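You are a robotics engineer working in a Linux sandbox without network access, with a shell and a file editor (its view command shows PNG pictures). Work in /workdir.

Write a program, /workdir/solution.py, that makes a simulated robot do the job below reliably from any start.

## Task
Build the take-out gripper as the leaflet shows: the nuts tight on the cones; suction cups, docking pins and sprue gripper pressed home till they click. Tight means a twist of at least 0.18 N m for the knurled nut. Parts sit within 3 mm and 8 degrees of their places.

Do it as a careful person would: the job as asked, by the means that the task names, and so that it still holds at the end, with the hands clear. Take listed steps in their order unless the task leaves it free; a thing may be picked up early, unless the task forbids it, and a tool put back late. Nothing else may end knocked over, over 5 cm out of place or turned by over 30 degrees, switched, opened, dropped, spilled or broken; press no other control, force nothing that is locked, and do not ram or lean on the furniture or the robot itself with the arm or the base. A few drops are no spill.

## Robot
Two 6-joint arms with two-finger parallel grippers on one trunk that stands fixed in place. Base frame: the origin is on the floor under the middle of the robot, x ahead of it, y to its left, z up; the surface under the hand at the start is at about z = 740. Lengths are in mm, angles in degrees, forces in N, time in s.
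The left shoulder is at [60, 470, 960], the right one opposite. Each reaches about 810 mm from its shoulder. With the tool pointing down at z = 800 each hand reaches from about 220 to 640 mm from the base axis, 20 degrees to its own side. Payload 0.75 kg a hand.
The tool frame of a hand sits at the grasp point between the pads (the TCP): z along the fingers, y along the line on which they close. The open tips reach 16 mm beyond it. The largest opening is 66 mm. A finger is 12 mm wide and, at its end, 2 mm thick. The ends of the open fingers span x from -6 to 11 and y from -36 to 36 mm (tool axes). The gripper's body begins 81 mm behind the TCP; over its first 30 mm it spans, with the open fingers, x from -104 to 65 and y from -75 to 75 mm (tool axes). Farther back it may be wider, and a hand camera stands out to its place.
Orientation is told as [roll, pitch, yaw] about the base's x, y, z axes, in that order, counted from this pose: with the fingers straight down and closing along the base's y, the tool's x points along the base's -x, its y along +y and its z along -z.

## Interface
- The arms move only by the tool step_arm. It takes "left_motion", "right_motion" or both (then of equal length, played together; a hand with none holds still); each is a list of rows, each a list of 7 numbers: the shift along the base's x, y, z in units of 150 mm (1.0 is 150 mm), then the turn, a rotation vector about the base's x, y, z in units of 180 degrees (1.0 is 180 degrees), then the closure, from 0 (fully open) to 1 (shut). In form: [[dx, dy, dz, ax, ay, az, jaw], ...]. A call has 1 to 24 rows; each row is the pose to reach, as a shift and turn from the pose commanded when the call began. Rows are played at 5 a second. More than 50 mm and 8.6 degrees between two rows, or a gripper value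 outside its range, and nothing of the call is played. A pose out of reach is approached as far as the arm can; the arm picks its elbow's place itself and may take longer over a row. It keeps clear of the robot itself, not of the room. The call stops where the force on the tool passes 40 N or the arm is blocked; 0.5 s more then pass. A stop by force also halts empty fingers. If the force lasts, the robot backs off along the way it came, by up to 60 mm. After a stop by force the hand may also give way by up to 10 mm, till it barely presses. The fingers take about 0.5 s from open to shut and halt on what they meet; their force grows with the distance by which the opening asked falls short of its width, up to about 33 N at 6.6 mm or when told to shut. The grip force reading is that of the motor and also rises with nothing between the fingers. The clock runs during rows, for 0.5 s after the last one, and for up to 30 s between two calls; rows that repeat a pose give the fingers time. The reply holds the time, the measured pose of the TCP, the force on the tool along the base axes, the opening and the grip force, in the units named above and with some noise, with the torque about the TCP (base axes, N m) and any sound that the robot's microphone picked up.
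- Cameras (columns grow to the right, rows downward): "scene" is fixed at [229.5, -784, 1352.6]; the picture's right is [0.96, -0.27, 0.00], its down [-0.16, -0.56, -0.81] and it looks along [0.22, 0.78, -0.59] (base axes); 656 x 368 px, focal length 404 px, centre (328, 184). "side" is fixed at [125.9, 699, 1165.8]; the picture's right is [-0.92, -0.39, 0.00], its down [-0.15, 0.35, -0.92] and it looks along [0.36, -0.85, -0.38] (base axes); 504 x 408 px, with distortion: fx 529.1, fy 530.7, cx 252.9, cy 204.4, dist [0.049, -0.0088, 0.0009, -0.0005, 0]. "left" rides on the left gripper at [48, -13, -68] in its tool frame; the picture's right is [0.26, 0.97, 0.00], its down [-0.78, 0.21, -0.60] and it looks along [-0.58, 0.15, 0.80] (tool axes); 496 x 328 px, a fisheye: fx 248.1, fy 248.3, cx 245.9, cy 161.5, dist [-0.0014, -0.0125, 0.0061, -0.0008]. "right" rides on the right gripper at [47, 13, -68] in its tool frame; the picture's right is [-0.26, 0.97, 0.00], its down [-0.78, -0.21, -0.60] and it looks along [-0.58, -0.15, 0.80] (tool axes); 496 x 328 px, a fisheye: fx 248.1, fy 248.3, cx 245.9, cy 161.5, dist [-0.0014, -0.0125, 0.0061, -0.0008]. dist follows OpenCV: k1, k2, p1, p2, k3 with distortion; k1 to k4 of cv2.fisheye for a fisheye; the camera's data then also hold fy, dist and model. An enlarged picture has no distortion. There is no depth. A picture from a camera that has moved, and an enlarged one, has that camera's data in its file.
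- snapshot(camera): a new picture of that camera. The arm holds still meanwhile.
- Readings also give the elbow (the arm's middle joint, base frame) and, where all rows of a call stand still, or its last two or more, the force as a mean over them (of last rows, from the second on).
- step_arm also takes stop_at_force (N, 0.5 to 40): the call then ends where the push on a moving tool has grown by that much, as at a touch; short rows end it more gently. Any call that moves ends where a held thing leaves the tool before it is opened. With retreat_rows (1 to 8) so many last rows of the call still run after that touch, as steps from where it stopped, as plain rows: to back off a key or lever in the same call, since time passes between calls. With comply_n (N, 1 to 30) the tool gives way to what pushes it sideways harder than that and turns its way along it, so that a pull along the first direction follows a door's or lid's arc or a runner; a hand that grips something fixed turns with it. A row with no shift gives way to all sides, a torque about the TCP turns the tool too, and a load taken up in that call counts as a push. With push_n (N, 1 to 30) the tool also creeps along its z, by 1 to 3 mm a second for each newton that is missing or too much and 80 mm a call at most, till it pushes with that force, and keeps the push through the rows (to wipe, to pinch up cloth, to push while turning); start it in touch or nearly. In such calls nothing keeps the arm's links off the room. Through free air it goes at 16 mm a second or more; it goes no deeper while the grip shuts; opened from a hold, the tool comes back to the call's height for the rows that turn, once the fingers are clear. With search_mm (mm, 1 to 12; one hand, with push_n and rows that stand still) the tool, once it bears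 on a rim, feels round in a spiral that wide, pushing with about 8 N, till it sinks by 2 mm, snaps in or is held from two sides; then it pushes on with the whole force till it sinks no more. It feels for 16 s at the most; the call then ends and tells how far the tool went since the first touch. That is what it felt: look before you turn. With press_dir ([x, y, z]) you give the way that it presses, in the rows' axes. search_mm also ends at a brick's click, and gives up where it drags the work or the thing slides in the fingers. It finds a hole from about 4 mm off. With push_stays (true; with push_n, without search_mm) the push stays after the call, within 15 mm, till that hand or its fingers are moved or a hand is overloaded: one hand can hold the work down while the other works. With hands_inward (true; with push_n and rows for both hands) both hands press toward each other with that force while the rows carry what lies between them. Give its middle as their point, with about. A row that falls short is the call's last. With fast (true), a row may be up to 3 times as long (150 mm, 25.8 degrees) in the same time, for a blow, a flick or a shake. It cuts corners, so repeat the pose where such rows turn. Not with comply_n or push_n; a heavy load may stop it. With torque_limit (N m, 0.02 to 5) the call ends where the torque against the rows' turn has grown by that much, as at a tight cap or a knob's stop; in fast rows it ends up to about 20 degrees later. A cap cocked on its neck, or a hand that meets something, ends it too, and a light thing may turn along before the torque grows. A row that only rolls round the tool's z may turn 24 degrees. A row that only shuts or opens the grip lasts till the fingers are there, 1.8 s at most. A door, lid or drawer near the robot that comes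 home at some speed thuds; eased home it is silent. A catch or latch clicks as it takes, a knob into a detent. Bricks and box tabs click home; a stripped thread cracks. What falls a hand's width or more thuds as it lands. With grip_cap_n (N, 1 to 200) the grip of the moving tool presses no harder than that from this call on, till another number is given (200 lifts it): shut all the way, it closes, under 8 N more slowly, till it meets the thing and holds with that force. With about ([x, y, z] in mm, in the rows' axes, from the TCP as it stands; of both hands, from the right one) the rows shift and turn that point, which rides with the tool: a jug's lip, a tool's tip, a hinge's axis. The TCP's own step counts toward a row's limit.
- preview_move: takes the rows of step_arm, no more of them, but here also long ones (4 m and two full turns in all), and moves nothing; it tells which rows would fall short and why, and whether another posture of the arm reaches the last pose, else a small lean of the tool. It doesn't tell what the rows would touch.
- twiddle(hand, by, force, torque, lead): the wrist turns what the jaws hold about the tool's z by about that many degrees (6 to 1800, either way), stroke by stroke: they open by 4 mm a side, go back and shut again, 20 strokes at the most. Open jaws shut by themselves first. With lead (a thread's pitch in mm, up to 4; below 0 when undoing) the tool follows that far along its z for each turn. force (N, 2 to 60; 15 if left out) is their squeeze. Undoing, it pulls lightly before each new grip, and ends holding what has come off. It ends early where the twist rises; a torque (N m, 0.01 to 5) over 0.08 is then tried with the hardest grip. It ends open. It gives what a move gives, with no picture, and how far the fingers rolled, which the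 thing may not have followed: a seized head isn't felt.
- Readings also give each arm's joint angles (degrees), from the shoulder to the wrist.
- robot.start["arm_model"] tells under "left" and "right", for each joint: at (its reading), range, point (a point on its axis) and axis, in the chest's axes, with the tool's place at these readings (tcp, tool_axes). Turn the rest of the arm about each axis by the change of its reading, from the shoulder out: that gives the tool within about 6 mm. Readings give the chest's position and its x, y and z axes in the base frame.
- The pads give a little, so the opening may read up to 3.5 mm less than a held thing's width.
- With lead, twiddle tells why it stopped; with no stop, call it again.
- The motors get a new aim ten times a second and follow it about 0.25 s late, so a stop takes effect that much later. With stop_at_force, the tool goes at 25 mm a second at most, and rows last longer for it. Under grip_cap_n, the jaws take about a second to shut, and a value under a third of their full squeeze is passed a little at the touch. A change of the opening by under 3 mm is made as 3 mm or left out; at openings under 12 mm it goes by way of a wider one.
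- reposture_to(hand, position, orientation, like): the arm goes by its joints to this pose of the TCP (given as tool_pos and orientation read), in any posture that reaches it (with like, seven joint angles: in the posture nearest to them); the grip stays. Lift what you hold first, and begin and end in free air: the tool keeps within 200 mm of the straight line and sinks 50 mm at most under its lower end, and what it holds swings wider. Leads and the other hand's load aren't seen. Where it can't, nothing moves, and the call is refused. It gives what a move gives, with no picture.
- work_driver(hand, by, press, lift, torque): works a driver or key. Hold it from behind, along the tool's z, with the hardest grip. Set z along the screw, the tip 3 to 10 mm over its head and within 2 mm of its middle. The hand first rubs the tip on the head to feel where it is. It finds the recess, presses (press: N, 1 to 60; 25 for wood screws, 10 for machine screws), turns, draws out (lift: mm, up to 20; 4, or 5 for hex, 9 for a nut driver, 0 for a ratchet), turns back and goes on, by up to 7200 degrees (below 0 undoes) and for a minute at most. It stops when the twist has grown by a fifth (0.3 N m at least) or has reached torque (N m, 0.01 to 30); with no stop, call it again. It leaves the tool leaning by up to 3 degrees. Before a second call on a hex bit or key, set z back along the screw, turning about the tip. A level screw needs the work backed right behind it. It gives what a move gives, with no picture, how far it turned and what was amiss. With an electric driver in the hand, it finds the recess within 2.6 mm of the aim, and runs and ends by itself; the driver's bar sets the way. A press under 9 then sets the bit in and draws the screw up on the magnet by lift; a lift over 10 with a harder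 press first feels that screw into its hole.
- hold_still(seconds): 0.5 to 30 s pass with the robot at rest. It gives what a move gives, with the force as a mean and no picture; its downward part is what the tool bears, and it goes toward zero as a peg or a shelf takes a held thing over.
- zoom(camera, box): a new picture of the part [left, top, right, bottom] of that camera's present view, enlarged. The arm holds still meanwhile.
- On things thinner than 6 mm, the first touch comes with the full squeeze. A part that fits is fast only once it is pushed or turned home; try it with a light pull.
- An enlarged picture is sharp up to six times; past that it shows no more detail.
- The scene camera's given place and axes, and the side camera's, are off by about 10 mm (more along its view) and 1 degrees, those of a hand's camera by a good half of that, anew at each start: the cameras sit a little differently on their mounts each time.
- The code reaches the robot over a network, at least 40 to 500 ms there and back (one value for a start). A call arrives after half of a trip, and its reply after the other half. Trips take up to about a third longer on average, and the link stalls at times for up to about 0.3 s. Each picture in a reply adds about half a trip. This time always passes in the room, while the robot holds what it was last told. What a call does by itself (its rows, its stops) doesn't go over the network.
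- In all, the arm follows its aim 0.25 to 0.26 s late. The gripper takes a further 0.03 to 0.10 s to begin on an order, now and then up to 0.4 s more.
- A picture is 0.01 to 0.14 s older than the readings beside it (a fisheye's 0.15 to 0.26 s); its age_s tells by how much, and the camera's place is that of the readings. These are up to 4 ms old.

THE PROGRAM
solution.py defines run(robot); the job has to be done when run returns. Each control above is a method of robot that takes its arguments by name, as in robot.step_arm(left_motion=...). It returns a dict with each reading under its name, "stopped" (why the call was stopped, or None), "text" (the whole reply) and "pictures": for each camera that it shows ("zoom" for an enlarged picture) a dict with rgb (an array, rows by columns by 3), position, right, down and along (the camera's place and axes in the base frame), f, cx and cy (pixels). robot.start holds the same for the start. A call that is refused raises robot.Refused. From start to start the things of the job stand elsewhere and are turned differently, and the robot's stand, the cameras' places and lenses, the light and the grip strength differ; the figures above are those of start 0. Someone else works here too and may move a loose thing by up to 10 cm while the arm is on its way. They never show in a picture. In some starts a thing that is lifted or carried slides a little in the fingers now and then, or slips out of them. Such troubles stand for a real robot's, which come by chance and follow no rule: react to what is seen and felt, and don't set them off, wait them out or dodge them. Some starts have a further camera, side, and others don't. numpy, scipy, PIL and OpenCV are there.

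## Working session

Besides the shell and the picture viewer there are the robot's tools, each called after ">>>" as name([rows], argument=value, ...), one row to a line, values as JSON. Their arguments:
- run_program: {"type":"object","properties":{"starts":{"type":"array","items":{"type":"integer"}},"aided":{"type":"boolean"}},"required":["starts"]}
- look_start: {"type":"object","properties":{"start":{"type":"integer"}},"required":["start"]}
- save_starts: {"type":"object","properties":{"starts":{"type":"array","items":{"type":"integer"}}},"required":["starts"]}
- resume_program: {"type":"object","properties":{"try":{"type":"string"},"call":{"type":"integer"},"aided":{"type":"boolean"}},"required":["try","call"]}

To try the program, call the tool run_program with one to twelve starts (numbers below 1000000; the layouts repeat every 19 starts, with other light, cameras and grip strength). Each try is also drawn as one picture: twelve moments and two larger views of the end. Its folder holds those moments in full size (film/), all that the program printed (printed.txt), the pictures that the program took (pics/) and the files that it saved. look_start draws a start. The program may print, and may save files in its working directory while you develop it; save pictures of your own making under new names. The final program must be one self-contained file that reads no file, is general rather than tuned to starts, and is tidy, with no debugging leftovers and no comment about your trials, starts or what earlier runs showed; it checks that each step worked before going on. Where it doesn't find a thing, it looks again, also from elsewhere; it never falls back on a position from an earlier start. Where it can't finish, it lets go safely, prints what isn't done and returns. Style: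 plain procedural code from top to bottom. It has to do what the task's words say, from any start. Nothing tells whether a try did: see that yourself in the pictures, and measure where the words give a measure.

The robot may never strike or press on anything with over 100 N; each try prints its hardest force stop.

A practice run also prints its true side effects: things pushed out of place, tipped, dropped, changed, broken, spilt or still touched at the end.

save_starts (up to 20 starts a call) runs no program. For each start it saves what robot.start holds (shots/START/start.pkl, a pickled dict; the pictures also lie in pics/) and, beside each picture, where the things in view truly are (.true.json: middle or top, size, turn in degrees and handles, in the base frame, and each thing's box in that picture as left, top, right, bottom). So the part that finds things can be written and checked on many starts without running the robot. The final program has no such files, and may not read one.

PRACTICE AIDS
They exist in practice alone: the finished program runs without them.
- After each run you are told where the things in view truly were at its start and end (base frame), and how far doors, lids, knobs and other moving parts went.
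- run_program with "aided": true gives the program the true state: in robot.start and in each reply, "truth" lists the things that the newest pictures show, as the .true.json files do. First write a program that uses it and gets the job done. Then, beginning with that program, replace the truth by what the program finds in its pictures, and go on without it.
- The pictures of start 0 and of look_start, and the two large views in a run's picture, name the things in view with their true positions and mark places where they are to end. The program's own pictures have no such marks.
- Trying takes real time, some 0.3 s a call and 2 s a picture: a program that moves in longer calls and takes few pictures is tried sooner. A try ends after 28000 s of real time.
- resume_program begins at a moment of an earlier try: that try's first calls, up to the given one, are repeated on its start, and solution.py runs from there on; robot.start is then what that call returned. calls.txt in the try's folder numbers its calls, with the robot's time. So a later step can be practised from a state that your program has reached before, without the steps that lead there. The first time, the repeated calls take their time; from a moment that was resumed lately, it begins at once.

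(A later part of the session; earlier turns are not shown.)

```bash
cd /workdir && cat src/b2.py
```

```text
# ---------------------------------------------------------------- the parts in pictures

# Outlines as (height, radius) from the foot up.
SHAPES = {"cone": [(0, 17.95), (12, 17.95), (22, 13.05)],
          "nut": [(0, 13), (14, 13)],
          "cup": [(0, 8.9), (13, 8.9), (13.01, 12.9), (17.5, 7.4), (26, 14.2)],
          "sprue": [(12, 10.92), (58, 10.92)],
          "pin": [(13, 7.96), (73, 7.96), (83, 3.96)]}
MATERIAL = {"cone": "white", "nut": "red", "cup": "blue", "sprue": "green", "pin": "gold"}
MARK_HEIGHT = {"cup": 18.7, "sprue": 75.0}
INNER_RIMS = {"cone": (5.45, 13.0)}
TABLE_AROUND = {"cone": 0.7, "nut": 0.7, "cup": 0.55, "sprue": 0.5, "pin": 0.0}
JAW_CENTRES, JAW_HALF = np.array([[0, 5.5, 69.0], [0, -5.5, 69.0]]), np.array([3.8, 2.2, 11.0])
REST_TILTS = {"cone": (90, 116, 180), "nut": (90,), "cup": (73, 84, 180), "sprue": (90,), "pin": (90,)}
RODS = ("sprue", "pin")
LEVEL = np.eye(3)
FIXED = 1e-4
RACK_FLOOR = 745.0
TABLE_FRONT = 205.0       # from the middle of the plate to the table's edge


def middle_of(kind):
    return np.array([0, 0, (SHAPES[kind][0][0] + SHAPES[kind][-1][0]) / 2])


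def middle_point(part):
    return part.foot + part.R @ middle_of(part.kind)


def has_fallen(part):
    return part.R[2, 2] < 0.9


def foot_over_floor(kind, R):
    """How high the foot of a part with these axes is over its lowest point."""
    return max(0.0, *(radius * np.hypot(R[0, 2], R[1, 2]) - z * R[2, 2] for z, radius in SHAPES[kind]))


def floor_of(part):
    return part.foot[2] - foot_over_floor(part.kind, part.R)


def rest_axes(tilts):
    return [about_z(heading) @ about_y(rad(tilt))
            for tilt in tilts for heading in rad(range(0, 360, 30 if tilt % 180 else 360))]


def part_outline(kind, eye, foot, R):
    shape = SHAPES[kind]
    pieces = [frustum_outline(eye, foot, R, *a, *b, 48) for a, b in zip(shape, shape[1:]) if b[0] - a[0] > 0.1]
    X, tangent, outward = [np.vstack(x) for x in zip(*pieces)]
    beside = (X + 0.4 * outward - foot) @ R
    ray = beside[:, None] + unit((X - eye) @ R)[:, None] * np.arange(-40, 40.1, 0.7)[None, :, None]
    radius = np.interp(ray[..., 2], *zip(*shape), left=0, right=0)
    clear = (np.hypot(ray[..., 0], ray[..., 1]) >= radius).all(1)
    pieces = [(X[clear], tangent[clear], outward[clear], [MATERIAL[kind]] * clear.sum())]
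    top = foot + shape[-1][0] * R[:, 2]
    if norm(eye - top) < 130 and unit(eye - top) @ R[:, 2] > 0.3:
        pieces += [(*circle(top, radius, 24, R), ["any"] * 24) for radius in INNER_RIMS.get(kind, ())]
    return [np.concatenate(x) for x in zip(*pieces)]


def fit_part(view, kind, foot, R, frame, spread, reach, pinch=1.0, mark=None):
    """Fit a part's pose to its outline; spread tells how far it may shift and turn along the frame's axes.

    A soft part is squeezed along the frame's y to the share of its width that pinch gives.
    A mark is the pixel at which a point of the part's axis was found.
    """
    squeeze = frame @ np.diag([1.0, pinch, 1.0]) @ frame.T
    x, middle = np.zeros(6), middle_of(kind)
    fit = SimpleNamespace(kind=kind, foot=foot, R=R)
    scale = view.f / norm(foot + R @ middle - view.p)
    fringe = int(3 * scale) + 1

    def by_pose(X, J):
        return np.hstack([J @ frame, np.cross(X - fit.foot - fit.R @ middle, J) @ frame])

    for reach in np.geomspace(max(reach * scale, 4), 2.5, 6):
        X, tangent, outward, material = part_outline(kind, np.linalg.solve(squeeze, view.p - fit.foot), 0 * UP, fit.R)
        edges = measure_edges(view, fit.foot + X @ squeeze, tangent @ squeeze, outward, material, reach, fringe)
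        if edges is None:
            return None
        prior = np.diag(np.asarray(spread, float) ** -2)
        pull = prior @ x
        if mark is not None:
            point = fit.foot + MARK_HEIGHT[kind] * fit.R[:, 2]
            uv = project(view, point)[0]
            J = by_pose(point, (project(view, point + 0.1 * LEVEL)[0] - uv).T / 0.1)
            prior, pull = prior + 4 * J.T @ J, pull - 4 * J.T @ (mark - uv)
        x += robust_step(edges, by_pose(edges.X, edges.J), reach, prior, np.linalg.solve(prior, pull))
        fit.R = turn(frame @ x[3:]) @ R
        fit.foot = foot + R @ middle + frame @ x[:3] - fit.R @ middle
    fit.edges, fit.share, fit.scale = edges, edges.good.sum() / len(X), scale
    return fit


def find_dot(view, near):
    """The pixel of the dark dot in the bowl of a cup that is near a point, or None."""
    scale = view.f / norm(near - view.p)
    light = cv2.GaussianBlur(np.log(view.light), (0, 0), 0.5 * scale)
    blue = (view.looks["blue"] > 0.4).astype(np.uint8)
    blue = cv2.morphologyEx(blue, cv2.MORPH_CLOSE, np.ones((int(4 * scale),) * 2))
    pixels = np.stack(np.indices(light.shape)[::-1], -1)
    possible = np.linalg.norm(pixels - project(view, near)[0], axis=-1) < 12 * scale
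    possible &= cv2.distanceTransform(blue, cv2.DIST_L2, 3) > 3.5 * scale
    ring = np.round(circle(0 * UP, 2.4 * scale, 10)[0][:, :2]).astype(int)
    darker = (np.min([np.roll(light, shift, (0, 1)) for shift in ring], 0) - light) * possible
    if darker.max() < 0.2:
        return None
    darkest = pixels.reshape(-1, 2)[darker.argmax()]
    core = (darker > darker.max() / 2) & (np.linalg.norm(pixels - darkest, axis=-1) < 2 * scale)
    return np.average(pixels[core], 0, darker[core])


def paint_hull(view, mask, points):
    uv, depth = project(view, points)
    if depth.min() > 5:
        cv2.fillConvexPoly(mask, cv2.convexHull((uv * 8).round().clip(-1e5, 1e5).astype(np.int32)), 1, shift=3)


def silhouette(view, kind, foot, R):
    mask = np.zeros(view.light.shape, np.uint8)
    rings = [circle(foot + z * R[:, 2], r, 16, R)[0] for z, r in SHAPES[kind]]
    for a, b in zip(rings, rings[1:]):
        paint_hull(view, mask, np.vstack([a, b]))
    return mask


def without(view, mask):
    return SimpleNamespace(**dict(vars(view), free=view.free & ~mask))


def parts_off_their_feet(view, but=None):
    """The pixels of all parts except those that stand on the table or in the rack."""
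    mask = np.zeros(view.light.shape, np.uint8)
    for part in W.parts:
        if part is not but and (not is_loose(part) or has_fallen(part) or part.foot[2] > RACK_FLOOR + 5):
            mask |= silhouette(view, part.kind, part.foot, part.R)
    return cv2.dilate(mask, np.ones((7, 7))) > 0


def behind_plate(view):
    """The pixels in which the plate hides the table."""
    if view.hidden is None:
        mask = np.zeros(view.light.shape, np.uint8)
        for x in np.linspace(-1, 1, 5)[:-1]:
            for y in np.linspace(-1, 1, 7)[:-1]:
                paint_hull(view, mask, np.array([on_plate(np.r_[(PLATE_HALF + 1.5) * (x + dx, y + dy), z])
                                                 for dx in (0, 1 / 2) for dy in (0, 1 / 3) for z in (0, -13)]))
        for stud in STUDS:
            paint_hull(view, mask, np.vstack([circle(on_plate(stud + z * UP), 6.5, 8)[0] for z in (0, STUD_HEIGHT)]))
        view.hidden = mask > 0
    return view.hidden


def likeness(view, kind, foot, R):
    """The share of a part that could be seen, how much of that has its colour, and the same for a rim round it."""
    mask = silhouette(view, kind, foot, R)
    width = 2 * int(2.5 * view.f / norm(foot - view.p)) + 5
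    rim = (cv2.dilate(mask, np.ones((width, width))) > cv2.dilate(mask, np.ones((3, 3)))) & view.free
    inside = (mask > 0) & view.free
    uv, depth = project(view, part_points(kind, foot, R))
    if inside.sum() < 15 or rim.sum() < 15:
        return SimpleNamespace(seen=0.0, inside=0.0, rim=0.0, table=0.0, bare=0.0)
    colour, table = view.looks[MATERIAL[kind]], view.looks["table"]
    return SimpleNamespace(seen=inside.sum() / mask.sum() * in_picture(view, uv, depth).mean(),
                           inside=colour[inside].mean(), rim=colour[rim].mean(),
                           table=table[rim].mean(), bare=table[inside].mean())


def open_view(view, kind, floor, but=None):
    """The view without the pixels in which a loose part of this kind can't be made out on this floor."""
    mask = parts_off_their_feet(view, but)
    return without(view, mask if kind == "sprue" or floor > RACK_FLOOR + 5 else mask | behind_plate(view))


def on_ray(view, ray, height):
    return view.p + ray * (height - view.p[2]) / ray[2]


def blobs(view, kind, floor):
    """The lines of sight to the patches of a kind's colour that are of a fitting size for a part on this floor."""
    mask = ((view.looks[MATERIAL[kind]] > 0.5) & view.free).astype(np.uint8)
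    stats, centres = cv2.connectedComponentsWithStats(cv2.morphologyEx(mask, cv2.MORPH_OPEN, np.ones((3, 3))))[2:]
    for area, centre in zip(stats[1:, cv2.CC_STAT_AREA], centres[1:]):
        ray = view.R @ np.r_[(centre - view.centre) / view.f, 1.0]
        if ray[2] < -0.4 * norm(ray):
            point = on_ray(view, ray, floor + middle_of(kind)[2])
            size = area * ((point - view.p) @ view.R[:, 2] / view.f) ** 2 / norm(ray)
            if 100 < size < 2600 and 180 < point[0] < 800 and abs(point[1]) < 620:
                yield ray


def fit_resting(view, kind, foot, R, reach):
    """The fit of a part that rests near this pose, if there is one."""
    best, start, spin = None, foot + R @ middle_of(kind), rad(12) if abs(R[2, 2]) < 0.9 else FIXED
    for _ in range(3):
        fit = fit_part(view, kind, foot, R, LEVEL, [reach, reach, 0.3, FIXED, FIXED, spin], reach)
        if fit is None or norm(middle_point(fit) - start) > 12 + 2 * reach:
            break
        fit.foot[2] = foot[2]
        fit.like = likeness(view, kind, fit.foot, fit.R)
        fit.quality = fit.share * fit.like.inside * min(fit.scale, 2.0)
        best = fit if best is None or fit.quality > best.quality else best
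        if norm(fit.foot - foot) < reach / 3:
            break
        foot, R = fit.foot, fit.R
    if best and best.share > 0.3 and best.like.seen > 0.45 and best.like.inside > 0.5 and best.like.rim < 0.3:
        return right_way_round(view, best) if kind in RODS and has_fallen(best) else best
    return None


def right_way_round(view, fit):
    """The body of a lying rod looks alike both ways; its ends are told apart by how far they stick out."""
    colour, length = np.log(view.rgb + 15), BULK[fit.kind][1]
    heights = (np.array([-9, 2, length - 8, length + 2])[:, None] + np.arange(7)).reshape(-1, 1, 1)

    def rate(pose):
        foot, axis = pose[0], pose[1][:, 2]
        across = np.arange(-11, 12)[:, None] * unit(np.cross(axis, foot - view.p))
        uv, depth = project(view, foot + heights * axis + across)
        sharp = np.linalg.norm(np.diff(sample(colour, uv), axis=1), axis=2).max(1)
        seen = (in_picture(view, uv, depth) & (sample(view.free.astype(np.float32), uv) > 0.9)).all(1)
        return (np.tanh(sharp / 0.3) - 0.55) * seen @ np.repeat([-1, 1, 1, -1], 7)

    turned = fit.foot + 2 * fit.R @ middle_of(fit.kind), about_z(np.pi) @ fit.R
    W.dbg = rate((fit.foot, fit.R)), rate(turned)  #D
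    fit.foot, fit.R = max((fit.foot, fit.R), turned, key=rate)
    return fit


def part_on_ray(view, kind, ray, floor, may_have_fallen):
    """The fit of a part that is seen along a line of sight, if there is one."""
    def foot_for(R, floor):
        middle = R @ middle_of(kind)
        return on_ray(view, ray, floor + foot_over_floor(kind, R) + middle[2]) - middle

    def promise(R):
        like = likeness(view, kind, foot_for(R, floor), R)
        return like.inside - like.rim

    in_rack = kind == "pin" and floor == TABLE_Z
    best = fit_resting(view, kind, foot_for(LEVEL, RACK_FLOOR if in_rack else floor), LEVEL, 12)
    if may_have_fallen and (best is None or best.share < 0.75):
        bar = max(best.share + 0.1 if best else 0, 0.5)
        for R in sorted(rest_axes(REST_TILTS[kind]), key=promise)[-7:]:
            fit = fit_resting(view, kind, foot_for(R, floor), R, 6)
            if fit and fit.share > bar:
                best, bar = fit, fit.share
    return best


def is_loose(part):
    return part.place is None and not any(W.arm[hand].held is part for hand in HANDS)


def loose_parts(kind):
    return [part for part in W.parts if part.kind == kind and is_loose(part)]


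def forget(part):
    W.parts[:] = [other for other in W.parts if other is not part]
    W.last_seen[part.kind] = np.r_[part.foot[:2], TABLE_Z]


def missing(kind):
    """How many parts of a kind are not accounted for."""
    return sum(place.kind == kind for place in W.places) - sum(part.kind == kind for part in W.parts)


def notice(view):
    """Bring the list of loose parts up to date with a picture."""
    for kind in SHAPES:
        for part in loose_parts(kind):
            like = likeness(open_view(view, kind, floor_of(part), part), kind, part.foot, part.R)
            if like.seen > 0.7 and like.inside < 0.1 and like.bare > 0.75:
                forget(part)
        astray = kind in W.last_seen and missing(kind) > 0
        for floor in [TABLE_Z] * bool(loose_parts(kind) or missing(kind) > 0) + [W.plate[2]] * astray:
            clear = open_view(view, kind, floor)
            fits = (part_on_ray(clear, kind, ray, floor, astray) for ray in blobs(clear, kind, floor))
            for fit in filter(None, fits):
                middle = middle_point(fit)
                if floor == TABLE_Z:
                    believable = fit.like.table >= TABLE_AROUND[kind] and leaflet_distance(fit.foot) >= 5
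                    believable &= middle[0] > W.plate[0] - TABLE_FRONT
                else:
                    believable = plate_distance(np.r_[middle[:2], floor]) < 1 and missing(kind) > 0 and fit.share > 0.5
                if believable:
                    enter_part(fit)


def enter_part(fit):
    near = 35 if fit.kind in RODS else 25
    known = [part for part in loose_parts(fit.kind) if norm((middle_point(part) - middle_point(fit))[:2]) < near]
    if not known and (missing(fit.kind) > 0 or fit.share > 0.55):
        log('   new', fit.kind, middle_point(fit), fit.R[:, 2], round(fit.share, 2), truth(fit))  #D
        W.parts.append(SimpleNamespace(kind=fit.kind, foot=fit.foot, R=fit.R, place=None, quality=fit.quality,
                                       setbacks=0, tight=False, turn_known=False))
    elif known and not has_fallen(fit) and abs(known[0].foot[2] - fit.foot[2]) < 1:
        if fit.quality > min(known[0].quality, 0.7):
            known[0].foot, known[0].quality = fit.foot, fit.quality


def jaw_edges(eye):
    """Points on those edges of the sprue gripper's jaws that can be seen from a point, and their directions."""
    points, tangents = [], []
    for centre in JAW_CENTRES:
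        for axis, count in enumerate((6, 4, 10)):
            for signs in ((1, 1), (1, -1), (-1, 1), (-1, -1)):
                corner = np.insert(signs, axis, 0)
                if corner[2] >= 0 and ((eye - centre) * corner > JAW_HALF * np.abs(corner)).any():
                    points.append(centre + JAW_HALF * (corner + np.outer(np.linspace(-0.8, 0.8, count), LEVEL[axis])))
                    tangents += [LEVEL[axis]] * count
    points = np.vstack(points)
    rays = points[:, None] + unit(eye - points)[:, None] * np.arange(1, 30, 1.5)[:, None]
    seen = np.min([box_distance(rays, centre, LEVEL, JAW_HALF).min(1) for centre in JAW_CENTRES], 0) > -0.2
    return points[seen], np.array(tangents)[seen]


def jaw_turn(view, foot, R, slack=2.5):
    """How far the sprue gripper is turned from these axes, and the pixel between its jaws if they are plain."""
    colour = cv2.GaussianBlur(np.log(view.rgb + 15), (0, 0), 0.8)
    scale = view.f / norm(foot + BULK["sprue"][1] * R[:, 2] - view.p)

    def rate(angle, middle, half, pitch):
        line, axes = np.arange(-half, half + pitch / 2, pitch), R @ about_z(angle)
        shifts = middle + np.stack(np.meshgrid(line, line), -1).reshape(-1, 2)
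        points, tangents = jaw_edges((view.p - foot) @ axes)
        uv, depth = project(view, foot + points @ axes.T)
        along = project(view, foot + (points + tangents) @ axes.T)[0] - uv
        length = np.linalg.norm(along, axis=1) * np.where(tangents[:, 2], 2.0, 1.2) * in_picture(view, uv, depth)
        normal, uv = unit(along)[:, ::-1] * [1, -1], uv + shifts[:, None]
        step = np.linalg.norm(sample(colour, uv + normal) - sample(colour, uv - normal), axis=-1)
        scores = np.tanh(step / 0.6) @ length / np.sqrt(150 * scale * length.sum() + 1)
        return scores.max(), angle, tuple(shifts[scores.argmax()])

    coarse = sorted((rate(angle, 0, round(slack * scale), 1.0) for angle in rad(np.arange(-90, 90, 4))), reverse=True)
    score, angle, shift = max(rate(angle + more, shift, 1.5, 0.5)
                              for _, angle, shift in coarse[:3] for more in rad(np.arange(-3, 3.1, 0.5)))
    plain = score > max(entry[0] for entry in coarse if abs(wrap(entry[1] - angle, np.pi)) > rad(14)) + 0.055
    return angle, project(view, foot + MARK_HEIGHT["sprue"] * R[:, 2])[0] + shift if plain else None


def find_leaflet(views):
    """Place the leaflet's front edge on the border of the bare table behind the plate."""
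    def ground(xs, ys):
        gx, gy = np.meshgrid(np.arange(*xs, 3.0), np.arange(*ys, 3.0), indexing="ij")
        return np.stack([gx, gy, 0 * gx], -1)

    area = ground((40, 380), (-420, 420)) + [*W.plate[:2], TABLE_Z]
    bare = np.full(area.shape[:2], -2.0, np.float32)
    for view in views:
        uv, depth = project(view, area)
        seen = in_picture(view, uv, depth) & (sample((view.free & ~behind_plate(view)).astype(np.float32), uv) > 0.9)
        bare[seen] = np.maximum(bare, 2 * sample(cv2.blur(view.looks["table"], (5, 5)), uv) - 1)[seen]
    bare[bare < -1] = 0
    patch, guesses = ground((-75, 120), (-270, 270)), []
    for yaw in rad(np.arange(-14, 14.1, 1)):
        x, y, _ = np.moveaxis(patch @ about_z(yaw), -1, 0)
        outside = np.maximum(-x, np.abs(y) - LEAFLET_HALF_WIDTH)
        shape = np.sign(outside) * (np.abs(outside) < 24) * (x < 70)
        score = cv2.matchTemplate(bare, shape.astype(np.float32), cv2.TM_CCORR)
        i, j = np.unravel_index(score.argmax(), score.shape)
        guesses.append((score[i, j], *(area[i, j] - patch[0, 0])[:2], yaw))
    W.leaflet = np.array(max(guesses)[1:]) - [LEAFLET_LIP, 0, 0]
```

```bash
cd /workdir && cat src/e.py | head -420
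```

```text
# ---------------------------------------------------------------- looking about

SIGHT = unit(np.array([0.0, -0.25, 1.0]))       # in the camera's axes, a little above the fingers

# Viewpoints as swing, tilt, flip, distance; and points of the table, for the left arm, as x, y, swing.
CALIBRATION = [(-15, 0, 0, 380), (0, 5, 0, 230), (50, 15, 0, 190), (-50, 25, 0, 190), (0, 35, 0, 170), (45, 30, 1, 200)]
SURVEY = [(290, 110, 0), (570, 110, 20), (570, 350, 0), (320, 350, 0)]


def side(hand):
    return np.sign(SHOULDER[hand][1])


def viewpoint(hand, target, swing, tilt, flip, distance, lowest=0.0):
    """A free tool pose whose camera looks at the target, or None."""
    arm = W.arm[hand]
    R = attitude(bearing(hand, target) - side(hand) * rad(swing), rad(tilt), flip)
    p = target - distance * (R @ arm.mount_R @ SIGHT) - R @ arm.mount_p
    for lift in range(0, 150, 10):
        there = within_reach(hand, p + lift * UP, R)
        if there[2] > lowest and clearance(placed(hand_points(FULL_OPENING), there, R)) > 22:
            return (there, R) if reachable(hand, there, R) else None
    return None


def in_sight(hand, p, R, points):
    """The share of the points that the hand's camera would see from a pose."""
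    arm = W.arm[hand]
    eye = p + R @ arm.mount_p
    rays = points[:, None] + (eye - points)[:, None] * np.linspace(0.01, 1, 40)[None, :, None]
    deck = box_distance(rays, DECK_CENTRE, LEVEL, DECK_HALF)
    room = np.min([plate_distance(rays, True), leaflet_distance(rays) + 5, deck + 10], 0)
    return ((room.min(1) > 0) & (unit(points - eye) @ (R @ arm.mount_R @ SIGHT) > np.cos(rad(27)))).mean()


def viewpoints(hand, points, distance):
    """Poses from which the points can be seen, the best first."""
    target, rated = points.mean(0), []
    for swing in (0, 30, -30, 60, -60, 90, -90):
        for tilt, flip in ((0, 0), (15, 0), (30, 0), (15, 1), (30, 1), (42, 1)):
            pose = viewpoint(hand, target, swing, tilt, flip, distance)
            if pose:
                ray = pose[0] + pose[1] @ W.arm[hand].mount_p - target
                score = in_sight(hand, *pose, points) + 0.3 * unit(ray)[2] - norm(ray) / 700 - abs(swing) / 2000
                rated.append((score, pose))
    return [pose for _, pose in sorted(rated, key=lambda entry: -entry[0])]


def look_from(hand, pose):
    travel(hand, *pose, rest=2)
    return look(hand)


def find_plate(hand):
    """Sight the plate from high up, trying other aims till it is found."""
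    guess = W.plate[:3].copy()
    for dx, dy in ((0, 0), (-70, 0), (70, 0), (0, 100), (0, -100), (-70, 100), (-70, -100), (70, 100), (70, -100)):
        pose = viewpoint(hand, guess + (dx, dy, 0), *CALIBRATION[0], lowest=870)
        if pose and sight_plate(look_from(hand, pose), 70 if W.sightings else 180):
            return
    raise Trouble("the base plate was not found")


def calibrate(hand):
    """Fit an arm's error model to views of the plate, then look over its side of the table."""
    use(hand)
    find_plate(hand)
    W.leaflet = np.array([W.plate[0] + 150, W.plate[1], 0.0])
    pictures, sighted = [], 0
    for settings in CALIBRATION[1:] * 2:
        pose = viewpoint(hand, W.plate[:3], *settings, lowest=870)
        if pose and sighted < len(CALIBRATION) - 1:
            view = look_from(hand, pose)
            sighted += bool(sight_plate(view, 60 if sighted < 3 else 0) or sight_plate(view, 60))
            pictures.append((hand, view.picture))
    if sighted < 3:
        raise Trouble(f"the {hand} camera could not make out the base plate")
    for x, y, swing in SURVEY:
        pose = viewpoint(hand, np.array([x, side(hand) * y, TABLE_Z]), swing, 0, 0, 290, lowest=870)
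        if pose:
            pictures.append((hand, look_from(hand, pose).picture))
    return pictures


def survey():
    pictures = calibrate("right") + calibrate("left")
    find_leaflet(make_view(*entry) for entry in pictures)
    for entry in pictures:
        notice(make_view(*entry))
    search(list(SHAPES))


def search(kinds):
    """Look round the plate and then over the table till no part of these kinds is missing."""
    near = [on_plate(np.array([x, y, TABLE_Z - PLATE_Z])) for x, y in
            ((100, 70), (100, -70), (0, 160), (0, -160), (-105, 70), (-105, -70), (130, 200), (130, -200),
             (0, 110), (0, -110))]
    far = [np.array([x, y, TABLE_Z]) for y in (250, -250, 430, -430) for x in (270, 450, 630)]
    last = [W.last_seen[kind] for kind in kinds if kind in W.last_seen]
    targets = near + far
    if last:
        targets = last + [on_plate(0 * UP)] + sorted(targets, key=lambda p: norm(p - last[0]))
    for target in targets:
        if all(missing(kind) <= 0 for kind in kinds):
            break
        hand = "left" if target[1] > 0 else "right"
        log('search', hand, target, [(k, missing(k)) for k in kinds])  #D
        use(hand)
        for pose in viewpoints(hand, circle(target + 10 * UP, 20.0, 12)[0], 240)[3 * W.vain_searches:][:1]:
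            notice(look_from(hand, pose))
    W.vain_searches = W.vain_searches + 1 if any(missing(kind) > 0 for kind in kinds) else 0


def other_rest(view, part, fit):
    """A way of resting that explains the picture of a part much better than its fit does, or None."""
    if fit and fit.share > 0.7:
        return None
    middle, floor = middle_point(part), TABLE_Z if floor_of(part) < RACK_FLOOR + 5 else W.plate[2]
    others = [other for other in loose_parts(part.kind) if other is not part]
    for ray in blobs(view, part.kind, floor):
        point = on_ray(view, ray, middle[2])
        if norm(point - middle) < min([45] + [norm(point - middle_point(other)) for other in others]):
            other = part_on_ray(view, part.kind, ray, floor, True)
            if other and other.share > (fit.share + 0.15 if fit else 0.45):
                return other
    return None


def inspect(hand, part, hover):
    """Find a loose part exactly, from where the hand waits over it if it can be seen from there."""
    poses = [hover] if in_sight(hand, *hover, part_points(part.kind, part.foot, part.R)) > 0.85 else []
    for attempt in range(4):
        poses = poses or viewpoints(hand, part_points(part.kind, part.foot, part.R), 140)[attempt // 2:8:4]
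        if not poses:
            break
        view = look_from(hand, poses.pop(0))
        notice(view)
        if not any(other is part for other in W.parts):
            break
        view = open_view(view, part.kind, floor_of(part), part)
        fit = fit_resting(view, part.kind, part.foot, part.R, 6)
        other = other_rest(view, part, fit)
        log('   inspect', part.kind, part.foot, fit and (fit.foot - part.foot, round(fit.share, 2), round(fit.scale, 1), round(fit.like.seen, 2), round(fit.like.inside, 2), round(fit.like.rim, 2)), truth(part))  #D
        if other:
            log('   OTHER REST', middle_point(other), other.R[:, 2], round(other.share, 2))  #D
            part.foot, part.R, part.turn_known = other.foot, other.R, False
        elif fit and fit.scale > (1.2 if attempt == 0 else 0.9) and (fit.share > 0.45 or part.kind == "pin"):
            part.foot, part.R, part.turn_known = fit.foot, fit.R, False
            if part.kind != "sprue" or has_fallen(part):
                return
            angle, mark = jaw_turn(view, part.foot, LEVEL)
            log('   jaws', np.degrees(angle), mark)  #D
            part.R, part.turn_known = about_z(angle), mark is not None
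            if part.turn_known or attempt >= 2:
                return
    forget(part)
    raise Trouble(f"a {part.kind} was not where it had been seen")


# ---------------------------------------------------------------- handling

HELD_GAP = {"cone": 34.2, "nut": 25.9, "cup": 22.0, "sprue": 20.6, "pin": 15.0}
FEELERS = [(0, 0), (0, 0)] + [2.0 * about_z(angle)[:2, 0] for angle in rad([0, 180, 90, 270])]


def grips_it(hand, kind):
    return abs(W.arm[hand].gap - HELD_GAP[kind]) < (6.5 if kind == "cup" else 3.0)


def hover_pose(plan):
    """Where the hand waits, with its fingertips clear of the part's top."""
    return lifted(plan.hand, plan.p, plan.R, max(top_of(plan.part) + 40 - plan.p[2], 25))


def descend(hand, p, R, point, step):
    """Go to a pose; if a point of the tool ends beside its mark, come down to it once more."""
    glide(hand, p, R, step=step)
    log('      descend', tool_point(hand, point) - p - R @ point)  #D
    if norm((tool_point(hand, point) - p - R @ point)[:2]) > 3:
        glide(hand, p + 5 * UP, R)
        glide(hand, p, R, step=2)
        log('      again', tool_point(hand, point) - p - R @ point)  #D


def close_in(hand, p, R, point, start=8.0):
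    """Bring a point of the tool down to where a pose has it, the last stretch slowly; tells whether it got there."""
    descend(hand, p + start * UP, R, point, 6.0)
    return creep(hand, point, p + R @ point)


def come_down(hand, p, R, start):
    """Go straight down to a pose from a height over it; a pose that turns out to be blocked is remembered."""
    W.balks.append((p, R))
    over = p + start * UP if reachable(hand, p + start * UP, R, UTMOST_REACH) else lifted(hand, p, R, start)[0]
    descend(hand, over, R, FINGERTIP, 25.0)
    arrived = close_in(hand, p, R, FINGERTIP, 12.0)
    say('down', hand, p)  #D
    if not arrived:
        relax(hand)
        if true_pose(hand)[0][2] > p[2] + 3:
            raise Trouble(f"the {hand} fingers met something on their way down")
    W.balks.pop()


def seen_end_on(view, kind, foot, R, angle):
    return unit(view.p - foot - MARK_HEIGHT[kind] * R[:, 2]) @ R[:, 2] > np.cos(angle)


def see_in_hand(view, doubt):
    """Measure how the held part sits between the fingers; doubt is by how many mm it is likely to have slid.

    The dot in a cup tells its tilt, except end-on, where the light that comes through the bore shifts it.
    """
    arm = W.arm[view.hand]
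    kind, (p, R) = arm.held.kind, true_pose(view.hand, view.q)
    grip, soft = seated(kind, arm.grip.foot, arm.grip.R), kind == "cup"
    pinch = np.interp(arm.gap, (21.3, 25.3), (0.85, 1.0)) if soft else 1.0
    dotted = soft and not seen_end_on(view, kind, p + R @ grip.foot, R @ grip.R, rad(17))
    mark = find_dot(view, arm.held.foot + MARK_HEIGHT[kind] * arm.held.R[:, 2]) if dotted else None

    def rate(slid, drop=0, tilt=0, roll=0):
        swing = turn(rad([roll, tilt, 0]))
        foot, axes = p + R @ (PADS + swing @ (grip.foot - PADS)) - drop * UP, R @ swing @ grip.R
        give = (4.0 if dotted else 0.7 if soft else 1.5 if mark is None else 6.0) * slid
        spread = [slid, 0.8, slid, rad(give if soft else 0.5), rad(give), rad(give if soft else 0.5)]
        fit = fit_part(view, kind, foot, axes, R, spread, 2.5 * slid, pinch, mark)
        if fit is None or not -4 < (p + R @ PADS - fit.foot) @ fit.R[:, 2] < BULK[kind][1] + 4:
            return 0.0, None
        return fit.edges.good.sum() / max(len(fit.edges.good), 30), fit

    def merit(entry):
        """An outline tells little of a tilt, so a great change of tilt needs more evidence."""
        return entry[0] - min(0.45 * norm(np.cross(entry[1].R[:, 2], R @ grip.R[:, 2])), 0.2) if entry[1] else 0.0

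    score, fit = rate(doubt)
    log('   inhand', kind, arm.grip.foot, fit and (R.T @ (fit.foot - p) - arm.grip.foot, np.degrees(turn_vector(R.T @ fit.R @ arm.grip.R.T)), round(score, 2), fit.edges.good.sum()), mark)  #D
    if score < 0.8:
        others = [rate(3.0, drop) for drop in range(-18, int(BULK[kind][1] / 2) + 1, 6)]
        others += [rate(3.0, drop, tilt) for drop in (0, -6) for tilt in (-45, -30, -15, 15, 30, 45)]
        others += [rate(2.0, 0, tilt, roll) for tilt in (-15, 0, 15) for roll in (-14, 14) if soft]
        other = max(others, key=merit)
        if other[0] > 0.6 and merit(other) > score + 0.08:
            score, fit = other
            log('   INHAND other', R.T @ (fit.foot - p) - arm.grip.foot, np.degrees(turn_vector(R.T @ fit.R @ arm.grip.R.T)), round(score, 2), truth(arm.held))  #D
    W.dbg = score  #D
    if score < 0.5:
        return False
    grip = SimpleNamespace(kind=kind, foot=R.T @ (fit.foot - p), R=R.T @ fit.R)
    if kind == "sprue":
        end_on = seen_end_on(view, kind, fit.foot, fit.R, rad(35))
        angle, mark = jaw_turn(view, fit.foot, fit.R, 5.0 if end_on else 2.5)
        log('   jaws', np.degrees(angle), mark, end_on, truth(arm.held))  #D
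        if mark is not None and (end_on or not arm.held.turn_known):
            fit = end_on and rate(1.5)[1] or fit
            grip = SimpleNamespace(kind=kind, foot=R.T @ (fit.foot - p), R=R.T @ fit.R @ about_z(angle))
    arm.grip, arm.held.foot, arm.held.R = grip, fit.foot, R @ grip.R
    return True


def take(plan):
    hand, part, arm = plan.hand, plan.part, W.arm[plan.hand]
    hover = hover_pose(plan)
    change_opening(hand, OPENING[part.kind])
    travel(hand, *hover)
    come_down(hand, plan.p, plan.R, hover[0][2] - plan.p[2] - 16)
    set_opening(hand, 0)
    say('shut', hand, plan.p)  #D
    if not grips_it(hand, part.kind):
        W.balks.append((plan.p, plan.R))
        set_opening(hand, OPENING[part.kind])
        raise Trouble(f"the fingers did not shut on the {part.kind}")
    p, R = true_pose(hand)
    arm.held, arm.taken_at, arm.at_place, arm.failures = part, (p, R), None, int(not plan.place.final)
    arm.grip = seated(part.kind, R.T @ (part.foot - p), R.T @ part.R)
    glide(hand, p + 20 * UP, R, step=7)
    rise(hand, 25)
    see_in_hand(look(hand), 1.5)


def slide(plan):
    """Hook a part with a corner of the shut fingers and draw it over the table; each miss makes it reach farther."""
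    hand, part = plan.hand, plan.part
    misses = sum(norm(spot - part.foot) < 5 for spot in W.hooked)
    if misses >= 12:
        raise Trouble(f"a {part.kind} could not be drawn out of its corner")
    W.hooked.append(part.foot)
    plan.p = plan.p + 3 * (misses % 4) * plan.R[:, 2]
    hook = plan.p + plan.R @ plan.corner
    clear = top_of(part) + 4.5 - hook[2]
    change_opening(hand, 0)
    travel(hand, *hover_pose(plan))
    close_in(hand, plan.p + clear * UP, plan.R, plan.corner, 6.0)
    steer(hand, plan.corner, hook + (clear - 4) * UP, 1.0)
    say('over bore', hand, plan.p)  #D
    creep(hand, plan.corner, hook, force=2.5)
    say('in bore', hand, plan.p)  #D
    shot(part.foot)  #D
    held_up = max(tool_point(hand, plan.corner)[2] - hook[2] - 3, 0.0)
    drive(hand, [joints_for(hand, plan.p + held_up * UP, plan.R)], rest=1, free=False, push=3.0)
    say('pressing', hand, plan.p)  #D
    glide(hand, plan.p + plan.shift, plan.R, step=5, free=False, push=3.0)
    say('slid', hand, plan.p + plan.shift)  #D
    p, R = true_pose(hand)
    part.foot = part.foot + (p + R @ plan.corner - hook) * (1, 1, 0)
    shot(part.foot)  #D
    glide(hand, *lifted(hand, p, R, 8), step=3, free=False)
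    rise(hand, 18 + clear)
    if not has_mouth(part):
        forget(part)


def fetch(plan):
    """Come down beside a part, reach in along the table, pinch it and draw it out."""
    hand, part, inside = plan.hand, plan.part, plan.p - plan.shift
    change_opening(hand, plan.opening)
    travel(hand, *hover_pose(plan))
    descend(hand, plan.p + 4 * UP, plan.R, FINGERTIP, 12.0)
    W.balks.append((inside, plan.R))
    glide(hand, inside + 2 * UP, plan.R, step=5, rest=1, free=False)
    say('reached in', hand, inside)  #D
    creep(hand, FINGERTIP, inside + plan.R @ FINGERTIP, force=2.5)
    set_opening(hand, 0)
    say('pinched', hand, inside)  #D
    shot(part.foot)  #D
    glide(hand, plan.p + 2 * UP, plan.R, step=5, free=False)
    say('drawn', hand, plan.p)  #D
    if W.arm[hand].gap > 6:
        W.balks.pop()
        part.foot = part.foot + plan.shift
        creep(hand, FINGERTIP, plan.p + plan.R @ FINGERTIP, stride=1.5, force=2.5)
        relax(hand)
    set_opening(hand, plan.opening)
    glide(hand, *hover_pose(plan), step=8)
    forget(part)


def foot_height(hand):
    return W.arm[hand].held.foot[2] - W.plate[2]


def press_home(hand, point, floor, hardest):
    """Push straight down, harder and harder, till there is a click or a point of the tool has sunk to a floor point."""
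    before = tool_point(hand, point)
    for _ in range(0, hardest, 4):
        here = tool_point(hand, point)
        if W.clicked or here[2] < floor[2]:
            break
        nudge(hand, point, np.r_[0.5 * (floor - here)[:2], min(here[2] - before[2], 0.0)], push=4.0)
        before = here
        say(f'push {_ + 4} {tool_point(hand, point)[2] - W.plate[2]:.1f} {(floor - tool_point(hand, point))[:2]}', hand)  #D
    relax(hand)


def lead_in(hand, place, mouth):
    """Lower the held part onto its stud or into its hole, stirring it lightly on the rim; tells if it entered."""
    kind, foot = place.kind, W.arm[hand].grip.foot
    depth = min(ENTRY[kind] - place.point[2] + 1, 8 if kind in ("cone", "nut") else 14)
    W.clicked = False
    steer(hand, foot, mouth, 0.7)
    log('   aimed', tool_point(hand, foot) - mouth)  #D
    creep(hand, foot, mouth - 4 * UP, stride=2.0, force=1.5)
    for radius in (1.5, 2.5, 3.5, 4.5, 0):
        log(f'   entering {foot_height(hand):.1f} err', tool_point(hand, foot) - mouth, W.reply[hand + '_contact_force'], radius)  #D
        if foot_height(hand) < ENTRY[kind] - 3.2:
            creep(hand, foot, np.r_[(mouth + tool_point(hand, foot))[:2] / 2, mouth[2] - depth], stride=3.0)
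            log(f'   sunk {foot_height(hand):.1f} err', tool_point(hand, foot) - mouth, W.reply[hand + '_contact_force'])  #D
            return W.clicked or foot_height(hand) < ENTRY[kind] - 4.5
        if radius:
            stir(hand, foot, mouth, radius, 1.0)
    return False


def lead_home(hand, place, pose_at):
    """Take a part that has entered all the way down; tells whether it can be let go there."""
    kind, foot = place.kind, W.arm[hand].grip.foot
    if kind in ("cone", "nut"):
        end = THREAD_START if kind == "nut" else HOME[kind]
        glide(hand, *pose_at(end + 8), step=5, free=False)
        glide(hand, *pose_at(end - 1), step=3, free=False, rest=1)
        if foot_height(hand) > end + 1.5:
            nudge(hand, foot, 0 * UP, push=5.0)
        relax(hand)
        say(f'lowered {foot_height(hand):.1f}', hand, pose_at(end)[0])  #D
        return foot_height(hand) < end + 4
    p, R = pose_at(HOME[kind] - 3)
    press_home(hand, foot, p + R @ foot, 20 * place.final)
    return W.clicked or not place.final or (kind != "sprue" and foot_height(hand) < HOME[kind] + 5)


def press_on_top(part):
    """Push a part that sits in its place home with the shut fingertips."""
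    hand, R = part.left_by
    top = place_pose(part.place)[0] + BULK[part.kind][1] * UP
    edge = FINGERTIP - (5.5 * np.clip(R[2, 0] / 0.2, -1, 1), 0, 0)
    p, W.clicked = top - R @ edge, False
    use(hand)
    change_opening(hand, 0)
    travel(hand, *lifted(hand, p, R, 30))
    close_in(hand, p + 12 * UP, R, edge, 5.0)
    steer(hand, edge, top + 5 * UP, 1.0)
    creep(hand, edge, top - 10 * UP)
    press_home(hand, edge, top - 12 * UP, 24)
    rise(hand, 30)
    part.setbacks += 1
    height = height_in_place(confirm(hand, part), part)
    part.tight = W.clicked or (part.setbacks > 2 and height is not None and height < HOME[part.kind] + 1)
    if not part.tight:
        raise Trouble(f"a {part.kind} would not click home")


def let_go(hand, place):
    arm = W.arm[hand]
    part, arm.held = arm.held, None
    foot, part.R = place_pose(place)
    part.foot = np.r_[part.foot[:2], TABLE_Z + foot_over_floor(part.kind, part.R)] if place.on_table else foot
    part.foot[2] += (THREAD_START - HOME["nut"]) * (place.final and part.kind == "nut")
    p, R = true_pose(hand)
    if place.final:
```

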